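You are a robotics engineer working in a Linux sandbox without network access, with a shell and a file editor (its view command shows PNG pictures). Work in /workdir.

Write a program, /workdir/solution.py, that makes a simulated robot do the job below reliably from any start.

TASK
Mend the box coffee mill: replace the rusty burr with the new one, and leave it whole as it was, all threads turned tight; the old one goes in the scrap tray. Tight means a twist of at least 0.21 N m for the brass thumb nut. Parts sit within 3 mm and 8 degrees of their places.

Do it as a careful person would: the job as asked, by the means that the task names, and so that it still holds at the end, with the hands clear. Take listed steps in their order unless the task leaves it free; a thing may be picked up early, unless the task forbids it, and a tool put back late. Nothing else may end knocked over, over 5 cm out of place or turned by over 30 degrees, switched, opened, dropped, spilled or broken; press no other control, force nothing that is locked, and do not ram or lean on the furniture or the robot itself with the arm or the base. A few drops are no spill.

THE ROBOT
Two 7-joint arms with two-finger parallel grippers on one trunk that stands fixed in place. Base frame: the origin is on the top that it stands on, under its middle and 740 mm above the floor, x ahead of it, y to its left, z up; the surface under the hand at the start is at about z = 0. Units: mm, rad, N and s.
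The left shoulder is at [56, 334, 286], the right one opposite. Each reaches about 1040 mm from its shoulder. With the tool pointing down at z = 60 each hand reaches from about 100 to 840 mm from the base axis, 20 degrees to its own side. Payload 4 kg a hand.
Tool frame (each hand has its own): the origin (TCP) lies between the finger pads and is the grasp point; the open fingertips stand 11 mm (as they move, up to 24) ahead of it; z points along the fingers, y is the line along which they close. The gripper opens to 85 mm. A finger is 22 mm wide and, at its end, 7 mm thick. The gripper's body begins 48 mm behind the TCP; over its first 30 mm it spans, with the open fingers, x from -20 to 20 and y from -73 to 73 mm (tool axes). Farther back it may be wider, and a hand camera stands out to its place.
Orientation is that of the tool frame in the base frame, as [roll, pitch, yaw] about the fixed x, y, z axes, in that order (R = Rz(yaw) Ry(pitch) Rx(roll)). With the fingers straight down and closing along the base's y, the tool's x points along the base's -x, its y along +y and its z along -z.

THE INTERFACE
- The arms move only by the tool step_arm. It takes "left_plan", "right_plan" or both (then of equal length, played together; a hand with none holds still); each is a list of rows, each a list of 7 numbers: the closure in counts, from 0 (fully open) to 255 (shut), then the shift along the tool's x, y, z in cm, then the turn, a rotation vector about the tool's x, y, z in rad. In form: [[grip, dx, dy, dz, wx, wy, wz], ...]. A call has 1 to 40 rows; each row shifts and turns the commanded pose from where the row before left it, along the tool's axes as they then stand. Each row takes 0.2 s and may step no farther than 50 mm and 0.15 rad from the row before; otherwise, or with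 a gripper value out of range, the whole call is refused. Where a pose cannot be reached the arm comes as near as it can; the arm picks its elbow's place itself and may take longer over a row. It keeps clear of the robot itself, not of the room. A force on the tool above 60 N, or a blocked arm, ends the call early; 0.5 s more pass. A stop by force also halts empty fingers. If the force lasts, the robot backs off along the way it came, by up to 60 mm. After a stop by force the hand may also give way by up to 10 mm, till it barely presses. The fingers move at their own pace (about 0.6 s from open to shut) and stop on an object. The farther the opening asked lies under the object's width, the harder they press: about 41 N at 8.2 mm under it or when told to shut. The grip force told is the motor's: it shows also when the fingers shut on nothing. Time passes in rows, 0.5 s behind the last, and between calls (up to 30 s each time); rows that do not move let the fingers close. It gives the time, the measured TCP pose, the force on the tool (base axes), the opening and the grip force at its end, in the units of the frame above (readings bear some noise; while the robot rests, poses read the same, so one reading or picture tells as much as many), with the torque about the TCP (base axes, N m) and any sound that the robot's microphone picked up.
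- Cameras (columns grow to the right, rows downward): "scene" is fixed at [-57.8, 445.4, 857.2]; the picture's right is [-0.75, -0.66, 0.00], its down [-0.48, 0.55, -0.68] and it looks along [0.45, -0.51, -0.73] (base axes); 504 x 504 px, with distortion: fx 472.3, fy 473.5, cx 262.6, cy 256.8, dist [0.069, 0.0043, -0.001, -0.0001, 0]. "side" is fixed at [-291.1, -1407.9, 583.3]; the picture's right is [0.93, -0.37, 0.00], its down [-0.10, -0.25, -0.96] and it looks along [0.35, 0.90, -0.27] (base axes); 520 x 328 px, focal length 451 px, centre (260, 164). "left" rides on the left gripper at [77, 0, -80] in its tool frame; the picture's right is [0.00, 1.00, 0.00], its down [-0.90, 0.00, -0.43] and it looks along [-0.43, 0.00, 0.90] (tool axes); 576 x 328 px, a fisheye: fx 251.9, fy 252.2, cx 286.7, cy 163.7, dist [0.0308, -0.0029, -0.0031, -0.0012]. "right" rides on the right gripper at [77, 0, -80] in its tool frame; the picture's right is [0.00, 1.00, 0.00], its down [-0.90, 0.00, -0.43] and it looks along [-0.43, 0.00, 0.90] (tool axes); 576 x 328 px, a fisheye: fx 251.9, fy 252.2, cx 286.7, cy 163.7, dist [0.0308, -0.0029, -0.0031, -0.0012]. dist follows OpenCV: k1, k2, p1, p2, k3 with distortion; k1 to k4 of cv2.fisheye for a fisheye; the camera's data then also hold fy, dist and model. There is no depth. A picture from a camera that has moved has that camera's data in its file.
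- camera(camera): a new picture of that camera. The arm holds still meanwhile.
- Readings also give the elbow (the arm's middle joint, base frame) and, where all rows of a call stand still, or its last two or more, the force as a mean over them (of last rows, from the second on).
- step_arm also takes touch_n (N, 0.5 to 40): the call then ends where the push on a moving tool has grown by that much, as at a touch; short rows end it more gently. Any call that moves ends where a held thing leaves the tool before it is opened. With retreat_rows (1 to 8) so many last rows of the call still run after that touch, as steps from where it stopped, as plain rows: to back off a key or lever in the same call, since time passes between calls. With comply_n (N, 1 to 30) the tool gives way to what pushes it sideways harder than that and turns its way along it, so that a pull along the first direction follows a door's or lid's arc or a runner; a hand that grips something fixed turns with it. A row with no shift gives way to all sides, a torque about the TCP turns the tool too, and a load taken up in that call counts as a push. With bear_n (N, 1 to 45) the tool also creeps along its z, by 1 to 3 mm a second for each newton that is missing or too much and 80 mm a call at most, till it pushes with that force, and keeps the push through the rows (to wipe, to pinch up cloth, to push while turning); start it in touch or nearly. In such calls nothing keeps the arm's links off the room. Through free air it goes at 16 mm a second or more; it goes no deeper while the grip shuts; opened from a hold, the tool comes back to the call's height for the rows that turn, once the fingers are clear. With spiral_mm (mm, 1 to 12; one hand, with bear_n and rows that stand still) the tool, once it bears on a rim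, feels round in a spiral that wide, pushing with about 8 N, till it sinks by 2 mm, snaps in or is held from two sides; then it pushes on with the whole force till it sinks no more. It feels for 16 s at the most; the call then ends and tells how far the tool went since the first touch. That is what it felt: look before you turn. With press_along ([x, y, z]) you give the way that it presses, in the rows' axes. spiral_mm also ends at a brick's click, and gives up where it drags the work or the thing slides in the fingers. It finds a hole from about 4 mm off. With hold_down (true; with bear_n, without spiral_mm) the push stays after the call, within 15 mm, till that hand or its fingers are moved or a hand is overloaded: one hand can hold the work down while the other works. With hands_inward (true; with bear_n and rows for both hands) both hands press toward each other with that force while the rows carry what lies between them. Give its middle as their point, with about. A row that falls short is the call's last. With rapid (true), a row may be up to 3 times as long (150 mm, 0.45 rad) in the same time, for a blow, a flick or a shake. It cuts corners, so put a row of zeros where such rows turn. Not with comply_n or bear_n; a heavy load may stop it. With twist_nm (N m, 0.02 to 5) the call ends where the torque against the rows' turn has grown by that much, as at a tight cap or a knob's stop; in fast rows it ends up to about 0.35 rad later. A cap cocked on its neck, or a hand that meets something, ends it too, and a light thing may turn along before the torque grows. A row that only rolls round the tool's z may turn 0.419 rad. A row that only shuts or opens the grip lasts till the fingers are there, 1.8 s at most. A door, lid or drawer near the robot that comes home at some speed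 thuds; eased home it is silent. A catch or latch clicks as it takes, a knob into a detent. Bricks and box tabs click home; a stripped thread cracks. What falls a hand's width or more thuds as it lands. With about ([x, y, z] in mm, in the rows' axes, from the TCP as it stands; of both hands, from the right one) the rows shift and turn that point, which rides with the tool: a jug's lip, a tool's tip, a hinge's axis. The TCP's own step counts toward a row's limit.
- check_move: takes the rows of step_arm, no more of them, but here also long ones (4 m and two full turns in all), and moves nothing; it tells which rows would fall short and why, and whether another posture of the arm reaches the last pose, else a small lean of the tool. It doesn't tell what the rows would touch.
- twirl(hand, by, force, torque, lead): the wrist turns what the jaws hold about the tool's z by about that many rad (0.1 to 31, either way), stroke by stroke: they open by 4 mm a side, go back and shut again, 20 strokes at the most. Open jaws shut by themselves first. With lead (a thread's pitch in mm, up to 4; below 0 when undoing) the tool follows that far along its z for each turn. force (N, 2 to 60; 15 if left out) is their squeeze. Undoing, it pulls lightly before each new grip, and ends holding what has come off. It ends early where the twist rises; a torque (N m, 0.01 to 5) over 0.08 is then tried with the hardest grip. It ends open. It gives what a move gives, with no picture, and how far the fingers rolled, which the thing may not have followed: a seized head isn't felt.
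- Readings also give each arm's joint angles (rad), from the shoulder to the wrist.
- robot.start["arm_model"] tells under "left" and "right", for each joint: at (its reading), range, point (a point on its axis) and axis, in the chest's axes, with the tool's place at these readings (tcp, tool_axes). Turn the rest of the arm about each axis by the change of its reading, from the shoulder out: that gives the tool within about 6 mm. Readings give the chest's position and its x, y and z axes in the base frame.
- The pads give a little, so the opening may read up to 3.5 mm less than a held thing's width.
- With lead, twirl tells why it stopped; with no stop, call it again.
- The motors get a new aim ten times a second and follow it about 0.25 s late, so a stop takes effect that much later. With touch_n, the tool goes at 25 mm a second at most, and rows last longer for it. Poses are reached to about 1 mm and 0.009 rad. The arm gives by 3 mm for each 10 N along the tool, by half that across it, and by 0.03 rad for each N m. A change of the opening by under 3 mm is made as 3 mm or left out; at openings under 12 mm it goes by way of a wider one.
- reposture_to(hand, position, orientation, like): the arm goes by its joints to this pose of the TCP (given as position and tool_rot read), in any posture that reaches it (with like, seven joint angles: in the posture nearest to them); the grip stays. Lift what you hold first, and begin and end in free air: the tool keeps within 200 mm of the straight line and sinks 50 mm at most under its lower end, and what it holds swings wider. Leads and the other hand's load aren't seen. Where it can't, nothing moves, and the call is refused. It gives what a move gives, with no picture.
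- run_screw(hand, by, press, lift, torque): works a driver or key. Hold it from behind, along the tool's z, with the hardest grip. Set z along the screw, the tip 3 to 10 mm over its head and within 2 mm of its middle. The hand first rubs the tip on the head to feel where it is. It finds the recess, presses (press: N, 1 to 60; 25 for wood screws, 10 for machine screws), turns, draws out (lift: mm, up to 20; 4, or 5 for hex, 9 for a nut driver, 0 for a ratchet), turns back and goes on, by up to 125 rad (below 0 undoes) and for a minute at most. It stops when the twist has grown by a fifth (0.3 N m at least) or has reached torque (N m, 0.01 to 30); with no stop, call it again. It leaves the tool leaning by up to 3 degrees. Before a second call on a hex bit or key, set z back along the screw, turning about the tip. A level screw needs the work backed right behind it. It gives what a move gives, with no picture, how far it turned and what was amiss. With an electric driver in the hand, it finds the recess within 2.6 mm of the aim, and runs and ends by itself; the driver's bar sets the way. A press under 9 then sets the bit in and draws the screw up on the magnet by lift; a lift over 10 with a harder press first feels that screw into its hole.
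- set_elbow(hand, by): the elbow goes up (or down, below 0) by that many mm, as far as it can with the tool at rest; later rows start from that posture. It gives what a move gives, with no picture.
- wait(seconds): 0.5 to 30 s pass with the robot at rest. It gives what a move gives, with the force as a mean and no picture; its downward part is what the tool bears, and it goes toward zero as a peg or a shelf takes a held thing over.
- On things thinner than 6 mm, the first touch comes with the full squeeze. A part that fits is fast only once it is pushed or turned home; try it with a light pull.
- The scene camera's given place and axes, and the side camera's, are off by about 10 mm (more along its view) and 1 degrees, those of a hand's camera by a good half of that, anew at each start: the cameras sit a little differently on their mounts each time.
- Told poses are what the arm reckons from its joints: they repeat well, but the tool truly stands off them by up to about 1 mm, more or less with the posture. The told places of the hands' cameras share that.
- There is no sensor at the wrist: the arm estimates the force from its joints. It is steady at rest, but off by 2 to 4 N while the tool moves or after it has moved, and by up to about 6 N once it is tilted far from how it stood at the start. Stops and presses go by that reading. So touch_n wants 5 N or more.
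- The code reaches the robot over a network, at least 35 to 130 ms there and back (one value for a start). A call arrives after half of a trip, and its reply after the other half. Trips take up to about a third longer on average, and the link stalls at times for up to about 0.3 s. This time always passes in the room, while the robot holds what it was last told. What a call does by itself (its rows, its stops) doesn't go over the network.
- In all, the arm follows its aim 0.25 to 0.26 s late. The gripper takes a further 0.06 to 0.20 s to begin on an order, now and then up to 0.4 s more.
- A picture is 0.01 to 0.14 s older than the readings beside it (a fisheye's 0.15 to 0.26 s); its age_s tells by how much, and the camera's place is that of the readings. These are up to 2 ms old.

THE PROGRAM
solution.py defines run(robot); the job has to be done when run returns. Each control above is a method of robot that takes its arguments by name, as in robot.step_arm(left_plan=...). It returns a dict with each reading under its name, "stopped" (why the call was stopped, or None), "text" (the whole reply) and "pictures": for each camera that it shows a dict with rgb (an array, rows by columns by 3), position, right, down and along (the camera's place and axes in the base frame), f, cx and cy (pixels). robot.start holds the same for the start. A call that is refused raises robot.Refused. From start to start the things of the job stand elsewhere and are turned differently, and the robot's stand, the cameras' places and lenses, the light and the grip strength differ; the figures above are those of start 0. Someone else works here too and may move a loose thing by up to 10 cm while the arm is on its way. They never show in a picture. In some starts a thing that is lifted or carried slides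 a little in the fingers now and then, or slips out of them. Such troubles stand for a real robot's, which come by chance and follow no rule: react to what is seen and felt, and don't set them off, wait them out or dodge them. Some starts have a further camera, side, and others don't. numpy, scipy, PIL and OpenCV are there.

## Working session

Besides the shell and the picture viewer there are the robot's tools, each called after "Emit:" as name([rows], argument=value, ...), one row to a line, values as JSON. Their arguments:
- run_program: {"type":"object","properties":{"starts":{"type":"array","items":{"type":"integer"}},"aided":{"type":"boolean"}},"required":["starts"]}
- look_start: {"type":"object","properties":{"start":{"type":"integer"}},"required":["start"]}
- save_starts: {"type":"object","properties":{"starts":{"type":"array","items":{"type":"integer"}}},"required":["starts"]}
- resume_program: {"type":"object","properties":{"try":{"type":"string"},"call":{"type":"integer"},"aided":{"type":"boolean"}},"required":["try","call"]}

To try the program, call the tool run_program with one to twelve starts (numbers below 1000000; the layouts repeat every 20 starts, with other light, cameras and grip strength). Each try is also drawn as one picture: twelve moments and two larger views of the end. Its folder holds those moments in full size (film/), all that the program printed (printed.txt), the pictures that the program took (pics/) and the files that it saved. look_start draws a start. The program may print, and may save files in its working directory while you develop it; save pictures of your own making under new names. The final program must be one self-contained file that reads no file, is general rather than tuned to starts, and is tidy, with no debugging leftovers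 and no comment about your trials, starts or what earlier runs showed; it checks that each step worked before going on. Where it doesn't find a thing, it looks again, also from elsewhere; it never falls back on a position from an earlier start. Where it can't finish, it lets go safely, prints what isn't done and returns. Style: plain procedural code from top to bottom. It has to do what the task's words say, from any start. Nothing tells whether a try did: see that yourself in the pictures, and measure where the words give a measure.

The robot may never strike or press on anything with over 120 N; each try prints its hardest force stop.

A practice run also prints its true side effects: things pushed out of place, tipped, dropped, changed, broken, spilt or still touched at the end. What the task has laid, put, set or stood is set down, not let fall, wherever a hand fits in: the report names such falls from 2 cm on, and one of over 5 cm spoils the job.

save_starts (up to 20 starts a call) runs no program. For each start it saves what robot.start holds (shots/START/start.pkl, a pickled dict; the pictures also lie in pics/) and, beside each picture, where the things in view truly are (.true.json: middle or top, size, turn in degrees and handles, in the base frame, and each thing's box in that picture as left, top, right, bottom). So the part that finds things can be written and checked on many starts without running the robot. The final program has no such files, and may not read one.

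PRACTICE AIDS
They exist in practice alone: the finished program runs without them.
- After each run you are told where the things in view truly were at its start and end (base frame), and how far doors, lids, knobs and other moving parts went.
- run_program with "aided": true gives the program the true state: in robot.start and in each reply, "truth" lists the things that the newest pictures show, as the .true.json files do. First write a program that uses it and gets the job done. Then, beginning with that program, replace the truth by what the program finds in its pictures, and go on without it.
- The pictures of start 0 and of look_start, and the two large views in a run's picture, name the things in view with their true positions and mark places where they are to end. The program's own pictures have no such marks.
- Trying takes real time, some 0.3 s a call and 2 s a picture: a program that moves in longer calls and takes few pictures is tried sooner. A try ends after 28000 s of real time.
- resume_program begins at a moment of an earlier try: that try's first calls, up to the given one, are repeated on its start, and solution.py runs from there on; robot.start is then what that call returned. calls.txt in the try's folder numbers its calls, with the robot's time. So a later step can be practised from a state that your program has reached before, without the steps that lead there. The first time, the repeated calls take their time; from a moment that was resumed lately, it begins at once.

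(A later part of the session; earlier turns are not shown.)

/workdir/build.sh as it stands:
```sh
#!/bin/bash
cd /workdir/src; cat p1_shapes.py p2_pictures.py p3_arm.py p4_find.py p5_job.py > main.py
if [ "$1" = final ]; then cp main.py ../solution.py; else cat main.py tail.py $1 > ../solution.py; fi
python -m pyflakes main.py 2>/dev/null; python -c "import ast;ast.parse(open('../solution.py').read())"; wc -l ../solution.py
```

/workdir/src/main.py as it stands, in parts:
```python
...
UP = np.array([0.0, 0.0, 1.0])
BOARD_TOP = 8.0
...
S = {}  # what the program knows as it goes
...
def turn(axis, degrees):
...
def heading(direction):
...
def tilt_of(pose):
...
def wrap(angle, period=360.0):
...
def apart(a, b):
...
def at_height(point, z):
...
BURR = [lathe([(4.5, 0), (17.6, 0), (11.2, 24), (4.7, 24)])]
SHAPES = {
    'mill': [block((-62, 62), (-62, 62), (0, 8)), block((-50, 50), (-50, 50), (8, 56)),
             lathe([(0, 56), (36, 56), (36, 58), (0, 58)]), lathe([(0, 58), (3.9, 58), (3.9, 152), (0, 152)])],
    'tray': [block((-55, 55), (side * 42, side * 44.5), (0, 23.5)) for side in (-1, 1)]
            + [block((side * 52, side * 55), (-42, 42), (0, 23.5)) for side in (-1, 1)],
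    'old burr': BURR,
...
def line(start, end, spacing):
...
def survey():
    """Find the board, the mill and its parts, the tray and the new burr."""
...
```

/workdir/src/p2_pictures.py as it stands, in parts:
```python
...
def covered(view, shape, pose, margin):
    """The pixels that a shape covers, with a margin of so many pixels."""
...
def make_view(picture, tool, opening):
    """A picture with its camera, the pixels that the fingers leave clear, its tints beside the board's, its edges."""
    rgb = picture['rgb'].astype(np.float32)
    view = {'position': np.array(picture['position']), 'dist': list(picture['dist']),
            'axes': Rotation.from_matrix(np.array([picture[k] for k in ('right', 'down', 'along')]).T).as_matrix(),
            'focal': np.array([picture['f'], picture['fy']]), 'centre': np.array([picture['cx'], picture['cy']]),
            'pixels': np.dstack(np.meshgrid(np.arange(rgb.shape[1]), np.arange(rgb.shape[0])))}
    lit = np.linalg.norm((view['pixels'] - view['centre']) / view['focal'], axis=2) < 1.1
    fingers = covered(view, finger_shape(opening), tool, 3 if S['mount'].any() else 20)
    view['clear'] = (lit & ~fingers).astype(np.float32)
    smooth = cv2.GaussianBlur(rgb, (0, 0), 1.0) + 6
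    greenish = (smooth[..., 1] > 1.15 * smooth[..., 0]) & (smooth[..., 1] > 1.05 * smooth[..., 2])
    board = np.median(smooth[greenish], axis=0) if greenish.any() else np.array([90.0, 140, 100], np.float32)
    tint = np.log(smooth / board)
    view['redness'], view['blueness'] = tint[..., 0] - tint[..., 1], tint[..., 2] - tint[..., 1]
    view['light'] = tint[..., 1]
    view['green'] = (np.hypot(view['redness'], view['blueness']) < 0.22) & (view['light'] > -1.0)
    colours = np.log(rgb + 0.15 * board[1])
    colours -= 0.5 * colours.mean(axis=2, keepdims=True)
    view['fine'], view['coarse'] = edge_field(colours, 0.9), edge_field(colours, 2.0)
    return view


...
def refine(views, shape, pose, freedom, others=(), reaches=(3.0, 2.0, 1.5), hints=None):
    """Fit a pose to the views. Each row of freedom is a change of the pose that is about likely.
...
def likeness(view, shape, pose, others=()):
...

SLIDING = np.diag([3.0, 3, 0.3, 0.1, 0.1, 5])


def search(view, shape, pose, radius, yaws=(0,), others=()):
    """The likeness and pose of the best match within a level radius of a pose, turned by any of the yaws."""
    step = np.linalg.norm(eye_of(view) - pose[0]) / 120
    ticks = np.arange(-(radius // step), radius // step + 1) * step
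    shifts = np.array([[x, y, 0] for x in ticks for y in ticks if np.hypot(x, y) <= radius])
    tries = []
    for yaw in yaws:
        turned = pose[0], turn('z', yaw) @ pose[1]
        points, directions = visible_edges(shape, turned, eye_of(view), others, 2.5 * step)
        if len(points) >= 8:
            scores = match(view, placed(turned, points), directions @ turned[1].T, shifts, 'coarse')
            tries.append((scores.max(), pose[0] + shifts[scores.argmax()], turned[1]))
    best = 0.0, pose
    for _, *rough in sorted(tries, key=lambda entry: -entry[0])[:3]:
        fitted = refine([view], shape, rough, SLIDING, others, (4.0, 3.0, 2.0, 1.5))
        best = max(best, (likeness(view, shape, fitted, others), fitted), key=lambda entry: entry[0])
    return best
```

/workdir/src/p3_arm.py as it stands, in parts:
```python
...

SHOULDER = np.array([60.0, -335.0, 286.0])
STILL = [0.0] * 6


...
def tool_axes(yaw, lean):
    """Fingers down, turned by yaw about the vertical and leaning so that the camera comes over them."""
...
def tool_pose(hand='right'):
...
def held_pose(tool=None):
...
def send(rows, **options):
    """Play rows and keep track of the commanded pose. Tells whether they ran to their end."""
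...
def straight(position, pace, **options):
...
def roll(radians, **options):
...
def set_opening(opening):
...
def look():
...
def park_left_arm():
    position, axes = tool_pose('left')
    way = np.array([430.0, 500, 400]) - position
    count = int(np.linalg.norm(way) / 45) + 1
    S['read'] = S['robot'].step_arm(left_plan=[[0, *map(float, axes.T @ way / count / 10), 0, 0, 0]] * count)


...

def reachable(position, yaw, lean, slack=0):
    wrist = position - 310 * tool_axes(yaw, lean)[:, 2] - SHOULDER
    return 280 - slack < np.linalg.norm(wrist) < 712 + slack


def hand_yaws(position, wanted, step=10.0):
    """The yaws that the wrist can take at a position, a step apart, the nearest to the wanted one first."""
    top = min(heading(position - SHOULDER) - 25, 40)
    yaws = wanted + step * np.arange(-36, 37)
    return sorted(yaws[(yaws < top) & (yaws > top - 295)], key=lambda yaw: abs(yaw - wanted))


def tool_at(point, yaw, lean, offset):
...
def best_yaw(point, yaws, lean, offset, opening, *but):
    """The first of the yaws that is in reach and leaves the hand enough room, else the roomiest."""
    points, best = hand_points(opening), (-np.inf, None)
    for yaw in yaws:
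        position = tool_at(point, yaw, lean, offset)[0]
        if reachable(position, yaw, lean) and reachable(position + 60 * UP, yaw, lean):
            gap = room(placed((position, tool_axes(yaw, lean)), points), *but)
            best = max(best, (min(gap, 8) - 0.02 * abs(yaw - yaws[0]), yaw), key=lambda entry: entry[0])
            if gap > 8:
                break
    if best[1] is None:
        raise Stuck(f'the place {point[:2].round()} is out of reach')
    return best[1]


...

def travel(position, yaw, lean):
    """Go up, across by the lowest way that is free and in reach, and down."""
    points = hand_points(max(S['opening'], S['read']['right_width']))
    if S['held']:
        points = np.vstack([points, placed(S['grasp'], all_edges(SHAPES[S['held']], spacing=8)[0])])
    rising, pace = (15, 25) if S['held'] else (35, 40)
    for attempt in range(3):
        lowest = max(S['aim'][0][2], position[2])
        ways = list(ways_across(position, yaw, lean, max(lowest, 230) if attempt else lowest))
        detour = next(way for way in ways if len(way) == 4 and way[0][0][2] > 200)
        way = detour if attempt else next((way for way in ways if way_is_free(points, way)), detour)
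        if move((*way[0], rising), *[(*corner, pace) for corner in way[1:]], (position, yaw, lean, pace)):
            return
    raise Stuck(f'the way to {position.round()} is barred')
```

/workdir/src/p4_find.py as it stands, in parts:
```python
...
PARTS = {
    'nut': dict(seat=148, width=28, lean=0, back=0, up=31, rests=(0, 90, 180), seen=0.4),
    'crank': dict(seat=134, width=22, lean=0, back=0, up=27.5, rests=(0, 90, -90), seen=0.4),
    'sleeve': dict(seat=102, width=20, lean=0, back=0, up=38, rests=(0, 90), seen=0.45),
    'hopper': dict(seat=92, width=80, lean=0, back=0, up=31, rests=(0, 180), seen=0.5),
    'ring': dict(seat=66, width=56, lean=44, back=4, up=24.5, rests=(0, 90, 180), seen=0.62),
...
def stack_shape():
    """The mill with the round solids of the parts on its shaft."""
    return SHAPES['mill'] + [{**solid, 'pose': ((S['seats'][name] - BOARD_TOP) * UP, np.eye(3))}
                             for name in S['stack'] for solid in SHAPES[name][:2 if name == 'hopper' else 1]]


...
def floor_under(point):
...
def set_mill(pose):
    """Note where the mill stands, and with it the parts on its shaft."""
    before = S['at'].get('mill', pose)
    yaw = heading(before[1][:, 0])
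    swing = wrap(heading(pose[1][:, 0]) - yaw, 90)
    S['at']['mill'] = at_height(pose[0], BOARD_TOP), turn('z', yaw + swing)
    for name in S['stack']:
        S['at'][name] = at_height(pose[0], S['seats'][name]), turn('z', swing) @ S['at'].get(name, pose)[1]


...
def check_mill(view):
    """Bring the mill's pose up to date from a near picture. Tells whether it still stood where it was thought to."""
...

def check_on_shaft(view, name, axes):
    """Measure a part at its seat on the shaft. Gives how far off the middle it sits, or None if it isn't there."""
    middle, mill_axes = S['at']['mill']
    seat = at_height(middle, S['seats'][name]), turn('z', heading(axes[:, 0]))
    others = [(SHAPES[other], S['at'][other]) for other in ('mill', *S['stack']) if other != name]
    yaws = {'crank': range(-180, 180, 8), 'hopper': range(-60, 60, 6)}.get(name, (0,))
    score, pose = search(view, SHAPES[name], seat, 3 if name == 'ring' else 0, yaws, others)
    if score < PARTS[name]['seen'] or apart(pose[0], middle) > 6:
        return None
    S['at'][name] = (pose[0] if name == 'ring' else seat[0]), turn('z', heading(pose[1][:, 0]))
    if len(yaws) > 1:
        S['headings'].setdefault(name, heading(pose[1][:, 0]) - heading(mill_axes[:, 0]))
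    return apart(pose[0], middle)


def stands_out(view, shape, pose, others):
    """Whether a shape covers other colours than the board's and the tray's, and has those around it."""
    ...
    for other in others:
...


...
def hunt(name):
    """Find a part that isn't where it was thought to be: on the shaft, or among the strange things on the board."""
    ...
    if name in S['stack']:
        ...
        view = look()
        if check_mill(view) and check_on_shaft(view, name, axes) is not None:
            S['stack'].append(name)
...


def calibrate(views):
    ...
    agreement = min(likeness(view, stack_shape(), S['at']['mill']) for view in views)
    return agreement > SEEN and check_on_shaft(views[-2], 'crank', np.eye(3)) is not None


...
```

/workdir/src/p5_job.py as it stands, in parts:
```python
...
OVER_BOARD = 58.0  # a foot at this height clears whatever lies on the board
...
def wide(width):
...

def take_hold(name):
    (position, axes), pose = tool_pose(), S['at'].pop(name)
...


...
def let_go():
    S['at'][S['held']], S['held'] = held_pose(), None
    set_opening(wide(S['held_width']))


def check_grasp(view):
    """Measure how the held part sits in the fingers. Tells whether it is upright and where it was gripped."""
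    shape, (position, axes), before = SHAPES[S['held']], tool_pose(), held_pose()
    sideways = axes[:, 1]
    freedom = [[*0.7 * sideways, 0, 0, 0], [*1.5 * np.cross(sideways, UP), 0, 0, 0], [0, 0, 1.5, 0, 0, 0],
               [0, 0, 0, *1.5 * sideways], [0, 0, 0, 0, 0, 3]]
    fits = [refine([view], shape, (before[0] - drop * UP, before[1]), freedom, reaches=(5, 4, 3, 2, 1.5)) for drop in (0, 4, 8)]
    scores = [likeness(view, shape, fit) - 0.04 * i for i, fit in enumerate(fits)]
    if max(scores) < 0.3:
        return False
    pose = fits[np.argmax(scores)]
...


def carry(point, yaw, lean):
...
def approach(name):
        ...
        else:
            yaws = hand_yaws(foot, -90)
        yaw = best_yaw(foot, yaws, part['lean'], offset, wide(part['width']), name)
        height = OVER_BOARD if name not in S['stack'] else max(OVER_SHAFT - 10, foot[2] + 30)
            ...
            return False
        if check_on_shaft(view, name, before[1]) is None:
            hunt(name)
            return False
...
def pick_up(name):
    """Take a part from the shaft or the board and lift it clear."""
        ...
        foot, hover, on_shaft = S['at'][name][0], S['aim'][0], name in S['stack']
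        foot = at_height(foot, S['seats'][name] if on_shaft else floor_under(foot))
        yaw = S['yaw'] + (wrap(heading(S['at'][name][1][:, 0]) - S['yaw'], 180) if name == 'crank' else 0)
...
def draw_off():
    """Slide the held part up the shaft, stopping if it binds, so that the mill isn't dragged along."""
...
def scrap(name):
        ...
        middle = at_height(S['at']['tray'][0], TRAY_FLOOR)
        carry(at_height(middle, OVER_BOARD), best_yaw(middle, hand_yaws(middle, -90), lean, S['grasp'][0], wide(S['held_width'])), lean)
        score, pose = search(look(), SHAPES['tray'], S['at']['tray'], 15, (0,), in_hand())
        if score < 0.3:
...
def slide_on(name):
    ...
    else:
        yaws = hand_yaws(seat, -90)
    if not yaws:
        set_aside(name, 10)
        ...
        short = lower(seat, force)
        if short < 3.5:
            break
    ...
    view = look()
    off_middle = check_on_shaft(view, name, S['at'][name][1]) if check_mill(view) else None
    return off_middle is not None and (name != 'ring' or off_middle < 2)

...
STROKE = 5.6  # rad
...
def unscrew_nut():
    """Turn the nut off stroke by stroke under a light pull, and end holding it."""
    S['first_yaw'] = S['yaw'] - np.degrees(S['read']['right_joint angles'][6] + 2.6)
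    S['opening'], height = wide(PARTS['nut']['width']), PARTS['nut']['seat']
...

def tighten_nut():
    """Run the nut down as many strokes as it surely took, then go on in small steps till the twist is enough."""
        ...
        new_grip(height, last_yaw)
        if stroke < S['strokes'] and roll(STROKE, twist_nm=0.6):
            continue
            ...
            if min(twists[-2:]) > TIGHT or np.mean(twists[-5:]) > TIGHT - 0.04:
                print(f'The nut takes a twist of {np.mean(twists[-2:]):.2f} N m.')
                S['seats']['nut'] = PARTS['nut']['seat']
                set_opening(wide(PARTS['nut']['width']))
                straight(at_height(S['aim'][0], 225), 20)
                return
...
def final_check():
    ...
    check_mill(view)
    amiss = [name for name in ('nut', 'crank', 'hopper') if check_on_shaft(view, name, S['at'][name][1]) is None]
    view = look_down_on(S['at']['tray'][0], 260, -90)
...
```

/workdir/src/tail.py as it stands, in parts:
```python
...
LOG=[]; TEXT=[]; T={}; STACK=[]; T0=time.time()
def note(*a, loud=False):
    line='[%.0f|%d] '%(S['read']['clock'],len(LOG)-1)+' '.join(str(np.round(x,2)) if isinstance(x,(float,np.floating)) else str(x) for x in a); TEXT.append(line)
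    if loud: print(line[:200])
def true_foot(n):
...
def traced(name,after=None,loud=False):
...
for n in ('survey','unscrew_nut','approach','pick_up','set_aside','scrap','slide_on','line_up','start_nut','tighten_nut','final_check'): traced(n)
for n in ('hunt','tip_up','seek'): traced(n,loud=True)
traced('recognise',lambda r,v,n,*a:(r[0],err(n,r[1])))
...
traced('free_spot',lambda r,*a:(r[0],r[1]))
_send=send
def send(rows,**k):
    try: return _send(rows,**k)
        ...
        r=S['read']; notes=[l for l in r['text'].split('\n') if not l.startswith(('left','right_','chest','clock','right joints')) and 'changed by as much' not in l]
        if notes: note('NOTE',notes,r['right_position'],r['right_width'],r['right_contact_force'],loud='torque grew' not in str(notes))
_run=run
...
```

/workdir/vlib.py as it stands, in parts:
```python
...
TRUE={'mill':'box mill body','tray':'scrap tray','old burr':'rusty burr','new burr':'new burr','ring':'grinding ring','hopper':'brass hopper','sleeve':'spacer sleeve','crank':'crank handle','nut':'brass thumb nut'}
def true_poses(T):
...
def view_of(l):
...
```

```bash
cd /workdir && python - <<'E'
p='src/p2_pictures.py'; s=open(p).read()
s=s.replace('''    fingers = covered(view, finger_shape''','''    lit[-26:] = False  # the palm may show at the lower edge
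    fingers = covered(view, finger_shape''')
open(p,'w').write(s)

p='src/p3_arm.py'; s=open(p).read()
s=s.replace("np.array([430.0, 500, 400])","np.array([350.0, 580, 400])")
old=s[s.index("def reachable"):s.index("def hand_yaws")]
s=s.replace(old,'''def reachable(position, yaw, lean, slack=0):
    """Whether the wrist is within the arm's reach and stays bent, wherever the elbow goes; a straight one may flip."""
    along = tool_axes(yaw, lean)[:, 2]
    wrist = position - HAND * along - SHOULDER
    span = np.linalg.norm(wrist)
    if not 280 - slack < span < 712 + slack:
        return False
    forearm = np.arccos((FOREARM ** 2 + span ** 2 - UPPER_ARM ** 2) / (2 * FOREARM * span))
    return 10 - slack / 3 < np.degrees(np.arccos(along @ wrist / span) - forearm) < 105


''')
s=s.replace('''SHOULDER = np.array([60.0, -335.0, 286.0])
''','''SHOULDER = np.array([60.0, -335.0, 286.0])
UPPER_ARM, FOREARM, HAND = 421.0, 314.0, 310.0
''')
s=s.replace("0.02 * abs(yaw - yaws[0])","0.04 * abs(yaw - yaws[0])")
s=s.replace('''def travel(position, yaw, lean):''','''def untwist():
    """High over the board, bring the arm back into its plain posture, with the elbow up."""
    straight(at_height(S['aim'][0], 340), 25)
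    orientation = Rotation.from_matrix(tool_axes(-90, 0)).as_euler('xyz').tolist()
    try:
        S['read'] = S['robot'].reposture_to(hand='right', position=[*S['middle'][:2].tolist(), 360.0],
                                            orientation=orientation, like=[0.9, 0.2, 0, 1.5, 0, 1.5, 0.7])
    except S['robot'].Refused:
        return
    S['aim'], S['fixes'] = tool_pose(), 0
    S.update(yaw=wrap(heading(S['aim'][1][:, 1])) - 90, lean=0.0)


def travel(position, yaw, lean):''')
s=s.replace('''        lowest = max(S['aim'][0][2], position[2])
        ways = list(''','''        if attempt == 2 or (S['read']['right_joint angles'][5] < 0 and not S['held']):
            untwist()
        lowest = max(S['aim'][0][2], position[2])
        ways = list(''')
s=s.replace("        way = detour if attempt else","        way = detour if attempt == 1 else")
open(p,'w').write(s)

p='src/p4_find.py'; s=open(p).read()
old=s[s.index("def check_on_shaft"):s.index("def stands_out")]
s=s.replace(old,'''def check_on_shaft(view, name, axes, heights=None):
    """Measure a part on the shaft, at its seat or at any of these heights. Tells whether it is there."""
    middle, mill_axes = S['at']['mill']
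    others = [(SHAPES[other], S['at'][other]) for other in ('mill', *S['stack']) if other != name]
    yaws = {'crank': range(-180, 180, 8), 'hopper': range(-60, 60, 6)}.get(name, (0,))
    upright = turn('z', heading(axes[:, 0]))
    found = [search(view, SHAPES[name], (at_height(middle, z), upright), 3 if name == 'ring' else 0, yaws, others,
                    SLIDING if heights is None else COCKED) for z in heights or [S['seats'][name]]]
    score, pose = max(found, key=lambda entry: entry[0])
    if score < PARTS[name]['seen'] or apart(pose[0], middle) > 6:
        return False
    if heights is None:
        pose = at_height(pose[0] if name == 'ring' else middle, S['seats'][name]), turn('z', heading(pose[1][:, 0]))
    S['at'][name] = pose
    if len(yaws) > 1:
        S['headings'].setdefault(name, heading(pose[1][:, 0]) - heading(mill_axes[:, 0]))
    return True


def find_on_shaft(view, name, axes):
    """Look for a part at its seat, and then jammed higher up the shaft."""
    return check_on_shaft(view, name, axes) or check_on_shaft(view, name, axes, range(int(S['seats'][name]) + 4, 162, 5))


''')
s=s.replace("        if check_mill(view) and check_on_shaft(view, name, axes) is not None:","        if check_mill(view) and find_on_shaft(view, name, axes):")
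s=s.replace("check_on_shaft(views[-2], 'crank', np.eye(3)) is not None","check_on_shaft(views[-2], 'crank', np.eye(3))")
s=s.replace('''        S['at'][name] = at_height(pose[0], S['seats'][name]), turn('z', swing) @ S['at'].get(name, pose)[1]''','''        foot, axes = S['at'].get(name, (S['seats'][name] * UP, pose[1]))
        S['at'][name] = at_height(pose[0], foot[2]), turn('z', swing) @ axes''')
s=s.replace('''{**solid, 'pose': ((S['seats'][name] - BOARD_TOP) * UP, np.eye(3))}''','''{**solid, 'pose': ((S['seats'][name] - BOARD_TOP) * UP, np.eye(3))}''')
open(p,'w').write(s)

p='src/p2_pictures.py'; s=open(p).read()
s=s.replace('''SLIDING = np.diag([3.0, 3, 0.3, 0.1, 0.1, 5])
''','''SLIDING = np.diag([3.0, 3, 0.3, 0.1, 0.1, 5])
COCKED = np.diag([1.0, 1, 3, 8, 8, 5])
''')
s=s.replace("def search(view, shape, pose, radius, yaws=(0,), others=()):","def search(view, shape, pose, radius, yaws=(0,), others=(), freedom=SLIDING):")
s=s.replace("refine([view], shape, rough, SLIDING, others,","refine([view], shape, rough, freedom, others,")
open(p,'w').write(s)

p='src/p5_job.py'; s=open(p).read()
s=s.replace('''def take_hold(name):''','''def easy_yaw(name):
    """The yaw at which the wrist has most room to take a part."""
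    return -60 if PARTS[name]['lean'] else -90


def take_hold(name):''')
s=s.replace('''    set_opening(wide(S['held_width']))


def check_grasp''','''    set_opening(min(S['held_width'] + 9, 85))


def check_grasp''')
old=s[s.index("    sideways = axes[:, 1]"):s.index("    if max(scores) < 0.3:")]
s=s.replace(old,'''    sideways = axes[:, 1]
    freedom = np.array([[*0.7 * sideways, 0, 0, 0], [*1.5 * np.cross(sideways, UP), 0, 0, 0], [0, 0, 0, 0, 0, 3],
                        [0, 0, 1.5, 0, 0, 0], [0, 0, 0, *2 * sideways]])
    fits = [refine([view], shape, (before[0] - drop * UP, before[1]), freedom[:count], reaches=(5, 4, 3, 2, 1.5))
            for drop, count in ((0, 4), (0, 5), (4, 5), (8, 5))]
    scores = [likeness(view, shape, fit) - doubt for fit, doubt in zip(fits, (0, 0.07, 0.09, 0.11))]
''')
s=s.replace("            yaws = hand_yaws(foot, -90)\n        yaw = best_yaw(foot, yaws, part['lean']","            yaws = hand_yaws(foot, easy_yaw(name))\n        yaw = best_yaw(foot, yaws, part['lean']")
s=s.replace('''        if check_on_shaft(view, name, before[1]) is None:
            hunt(name)''','''        if not find_on_shaft(view, name, before[1]):
            hunt(name)''')
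s=s.replace("        foot = at_height(foot, S['seats'][name] if on_shaft else floor_under(foot))","        foot = foot if on_shaft else at_height(foot, floor_under(foot))")
s=s.replace('''        carry(at_height(middle, OVER_BOARD), best_yaw(middle, hand_yaws(middle, -90), lean, S['grasp'][0], wide(S['held_width'])), lean)
''','''        yaw = best_yaw(middle, hand_yaws(middle, easy_yaw(name)), lean, S['grasp'][0], S['held_width'] + 9)
        carry(at_height(middle, OVER_BOARD), yaw, lean)
''')
s=s.replace("        yaws = hand_yaws(seat, -90)\n    if not yaws","        yaws = hand_yaws(seat, easy_yaw(name))\n    if not yaws")
s=s.replace("        if short < 3.5:","        if short < 5:")
s=s.replace('''    off_middle = check_on_shaft(view, name, S['at'][name][1]) if check_mill(view) else None
    return off_middle is not None and (name != 'ring' or off_middle < 2)''','''    return check_mill(view) and check_on_shaft(view, name, S['at'][name][1]) and apart(S['at'][name][0], S['at']['mill'][0]) < 2.2''')
s=s.replace("S['first_yaw'] = S['yaw'] - np.degrees(S['read']['right_joint angles'][6] + 2.6)","S['first_yaw'] = heading(S['at']['mill'][0] - SHOULDER) - 50 - np.degrees(STROKE)")
s=s.replace("roll(STROKE, twist_nm=0.6)","roll(STROKE, twist_nm=0.5)")
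s=s.replace('''                print(f'The nut takes a twist of {np.mean(twists[-2:]):.2f} N m.')
                S['seats']['nut'] = PARTS['nut']['seat']
                set_opening(wide(PARTS['nut']['width']))
''','''                held = resting_twist()
                set_opening(wide(PARTS['nut']['width']))
                print(f'The nut takes a twist of {held - resting_twist():.2f} N m.')
                S['seats']['nut'] = PARTS['nut']['seat']
''')
s=s.replace('''def tighten_nut():''','''def resting_twist():
    twists = []
    for _ in range(6):
        send([STILL])
        twists.append(S['read']['right_torque'][2])
    print(twists)
    return np.mean(twists)


def tighten_nut():''')
s=s.replace("if check_on_shaft(view, name, S['at'][name][1]) is None]","if not check_on_shaft(view, name, S['at'][name][1])]")
open(p,'w').write(s)

p='src/tail.py'; s=open(p).read()
s=s.replace("for n in ('hunt','tip_up','seek')","for n in ('hunt','tip_up','seek','untwist')")
s=s.replace("_send=send\n","traced('travel',lambda r,p,y,l:(p,round(y),round(l),'J',np.array(S['read']['right_joint angles'])))\n_send=send\n")
s=s.replace("loud='torque grew' not in str(notes))","loud='torque grew' not in str(notes) and sum('NOTE' in t for t in TEXT)<6)")
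s=s.replace("if loud: print(line[:200])","if loud: print(line[:170])")
open(p,'w').write(s)
E
./build.sh
cat > t7.py <<'E'
exec(open('vlib.py').read())
L=pickle.load(open('runs/018_start3/log.pkl','rb'))
for i in (8,9,10):
    l=L[i]; v=view_of(l); t=time.time(); S['stack']=[n for n in S['stack'] if n!='crank']
    print(check_on_shaft(v,'crank',np.eye(3)),check_on_shaft(v,'crank',np.eye(3),range(138,162,5)),S['at']['crank'][0],tilt_of(S['at']['crank']),likeness(v,SHAPES['crank'],S['at']['crank']),l['truth']['crank handle']['centre'],time.time()-t)
for f in sorted(glob.glob('runs/018*')):
    L=pickle.load(open(f+'/log.pkl','rb'))
    for l in L:
        if 'slide_on new burr' in l['tag'] and l['state']['held']:
            v=view_of(l); P=true_poses(l['truth']); 
            if 'line_up' in l['tag']: S['grasp']=g
            r=check_grasp(v); g=S['grasp']; print(f[5:],l['tag'][-16:],r,held_pose()[0]-P['new burr'][0],round(tilt_of(held_pose())),round(likeness(v,BURR,held_pose()),2))
for az in (265,315):
  for y in (30,130,230): print(az,y,[int(yaw) for yaw in range(-300,40,10) if reachable(np.array([az,y,92.]),yaw,44)])
for p in ((208,-63),(213,-226),(355,-200),(227,-138),(305,-250)): print(p,[int(yaw) for yaw in hand_yaws(np.array([*p,35.]),-60) if reachable(np.array([*p,35.]),yaw,44) and reachable(np.array([*p,95.]),yaw,44)], reachable(np.array([*p,35.]),0,0))
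E
OMP_NUM_THREADS=1 python t7.py
```

```text
1380 ../solution.py
True True [265.96 180.52 141.32] 4.721386960323032 0.4759523268458273 [266.0, 163.0, 163.0] 6.507608413696289
False False [266.27 179.69 134.  ] 0.0 0.346806650858143 [266.0, 163.0, 163.0] 6.7045862674713135
False True [265.77 180.73 141.83] 4.911695532767922 0.4632080187646108 [266.0, 163.0, 163.0] 5.764103174209595
018_start10 lide_on new burr True [ 1.13  0.16 -0.17] 2 0.64
018_start10 line_up new burr True [ 0.25 -0.51  0.68] 2 0.64
018_start4 lide_on new burr True [-2.29  1.7  -0.51] 4 0.5
018_start4 line_up new burr True [-0.98 -1.27 -0.87] 4 0.52
018_start7 lide_on new burr True [ 0.31  0.08 -0.54] 0 0.47
018_start7 line_up new burr True [-0.12 -0.01 -0.11] 0 0.52
018_start8 lide_on new burr True [ 0.4  -0.91  0.09] 0 0.47
018_start8 line_up new burr True [ 0.52 -0.44  0.3 ] 0 0.56
018_start9 lide_on new burr True [ 0.44  0.46 -0.2 ] 0 0.49
018_start9 line_up new burr True [0.93 0.03 0.42] 0 0.47
265 30 [-300, -290, -280, -270, -260, -250, -240, -230, -220, -210, -200, -190, -180, -60, -50, -40, -30, -20, -10, 0, 10, 20, 30]
265 130 [-250, -240, -230, -220, -210, -200, -190, -180, -170, -60, -50, -40, -30, -20, -10, 0, 10, 20]
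265 230 [-220, -210, -200, -190, -180, -170, -160, -60, -50, -40, -30, -20, -10, 0]
315 30 [-290, -280, -270, -260, -250, -240, -230, -220, -210, -200, -190, -180, -70, -60, -50, -40, -30, -20, -10, 0, 10, 20, 30]
315 130 [-250, -240, -230, -220, -210, -200, -190, -180, -170, -70, -60, -50, -40, -30, -20, -10, 0, 10]
315 230 [-220, -210, -200, -190, -180, -170, -160, -70, -60, -50, -40, -30, -20, -10]
(208, -63) [-50, -40, -30, -20, -10, 0, 10, 20, 30, -190, -200, -210, -220, -230, -240, -250] True
(213, -226) [-50, -40, -30, -20, -10, 0, 10, -240, -250, -260, -270, -280] False
(355, -200) [-60, -70, -50, -80, -40, -90, -30, -20, -10, -220, -230, -240, -250, -260, -270, -280, -290] True
(227, -138) [-50, -40, -30, -20, -10, 0, 10, 20, -210, -220, -230, -240, -250, -260, -270] False
(305, -250) [-60, -70, -50, -80, -40, -30, -20, -10, -240, -250, -260, -270, -280, -290, -300] False
```

```bash
cd /workdir && cat > src/drops.py <<'E'

# ======== practice harness: drop parts near the mill and photograph them
def experiment(robot):
    S.update(robot=robot, read=robot.start, mount=np.zeros(6), at={}, held=None, opening=85, fixes=0, headings={},
             seats={name: part['seat'] for name, part in PARTS.items()},
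             stack=['old burr', 'ring', 'hopper', 'sleeve', 'crank', 'nut'], middle=np.array([310.0, -20, 0]), far_edge=440)
    S['aim'] = tool_pose()
    S.update(yaw=wrap(heading(S['aim'][1][:, 1]) - 90), lean=0.0)
    rng=np.random.default_rng(int(abs(sum(robot.start['left_position']))*10))
    park_left_arm(); survey()
    untwist(); note('untwisted',S['aim'][0],S['yaw'],np.array(S['read']['right_joint angles']))
    unscrew_nut()
    for name in ('nut','crank','sleeve','hopper','ring','old burr'):
        try:
            if S['held']!=name: pick_up(name)
            else: draw_off()
            r=rng.uniform(4,55); a=np.radians(rng.uniform(-170,-10))
            straight(S['aim'][0]+[r*np.cos(a),r*np.sin(a),0],20)
            S['at'][name],S['held']=held_pose(),None
            set_opening(85)
        except Slipped: r=-1
        last=S['at'].pop(name); S['last']=last; S['opening']=85
        straight(at_height(S['aim'][0],225),20)
        STACK.append('drop '+name)
        for yaw in (-20,-130,-240):
            travel(at_height(S['at']['mill'][0],220),yaw,0); look()
        STACK.pop()
        t=T[TRUE[name]]; c=np.array(t['centre'])-at_height(S['at']['mill'][0],0)
        print(name,'r=%.0f'%r,c.round(),'tilt',t['tilt'],'seen' if TRUE[name] in LOG[-1]['truth'] else 'unseen')
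        if np.hypot(*c[:2])<60 and c[2]>100 and name!='nut' or (name in('hopper','ring') and np.hypot(*c[:2])<70): break
_run=experiment
E
./build.sh drops.py
```

```text
1411 ../solution.py
```

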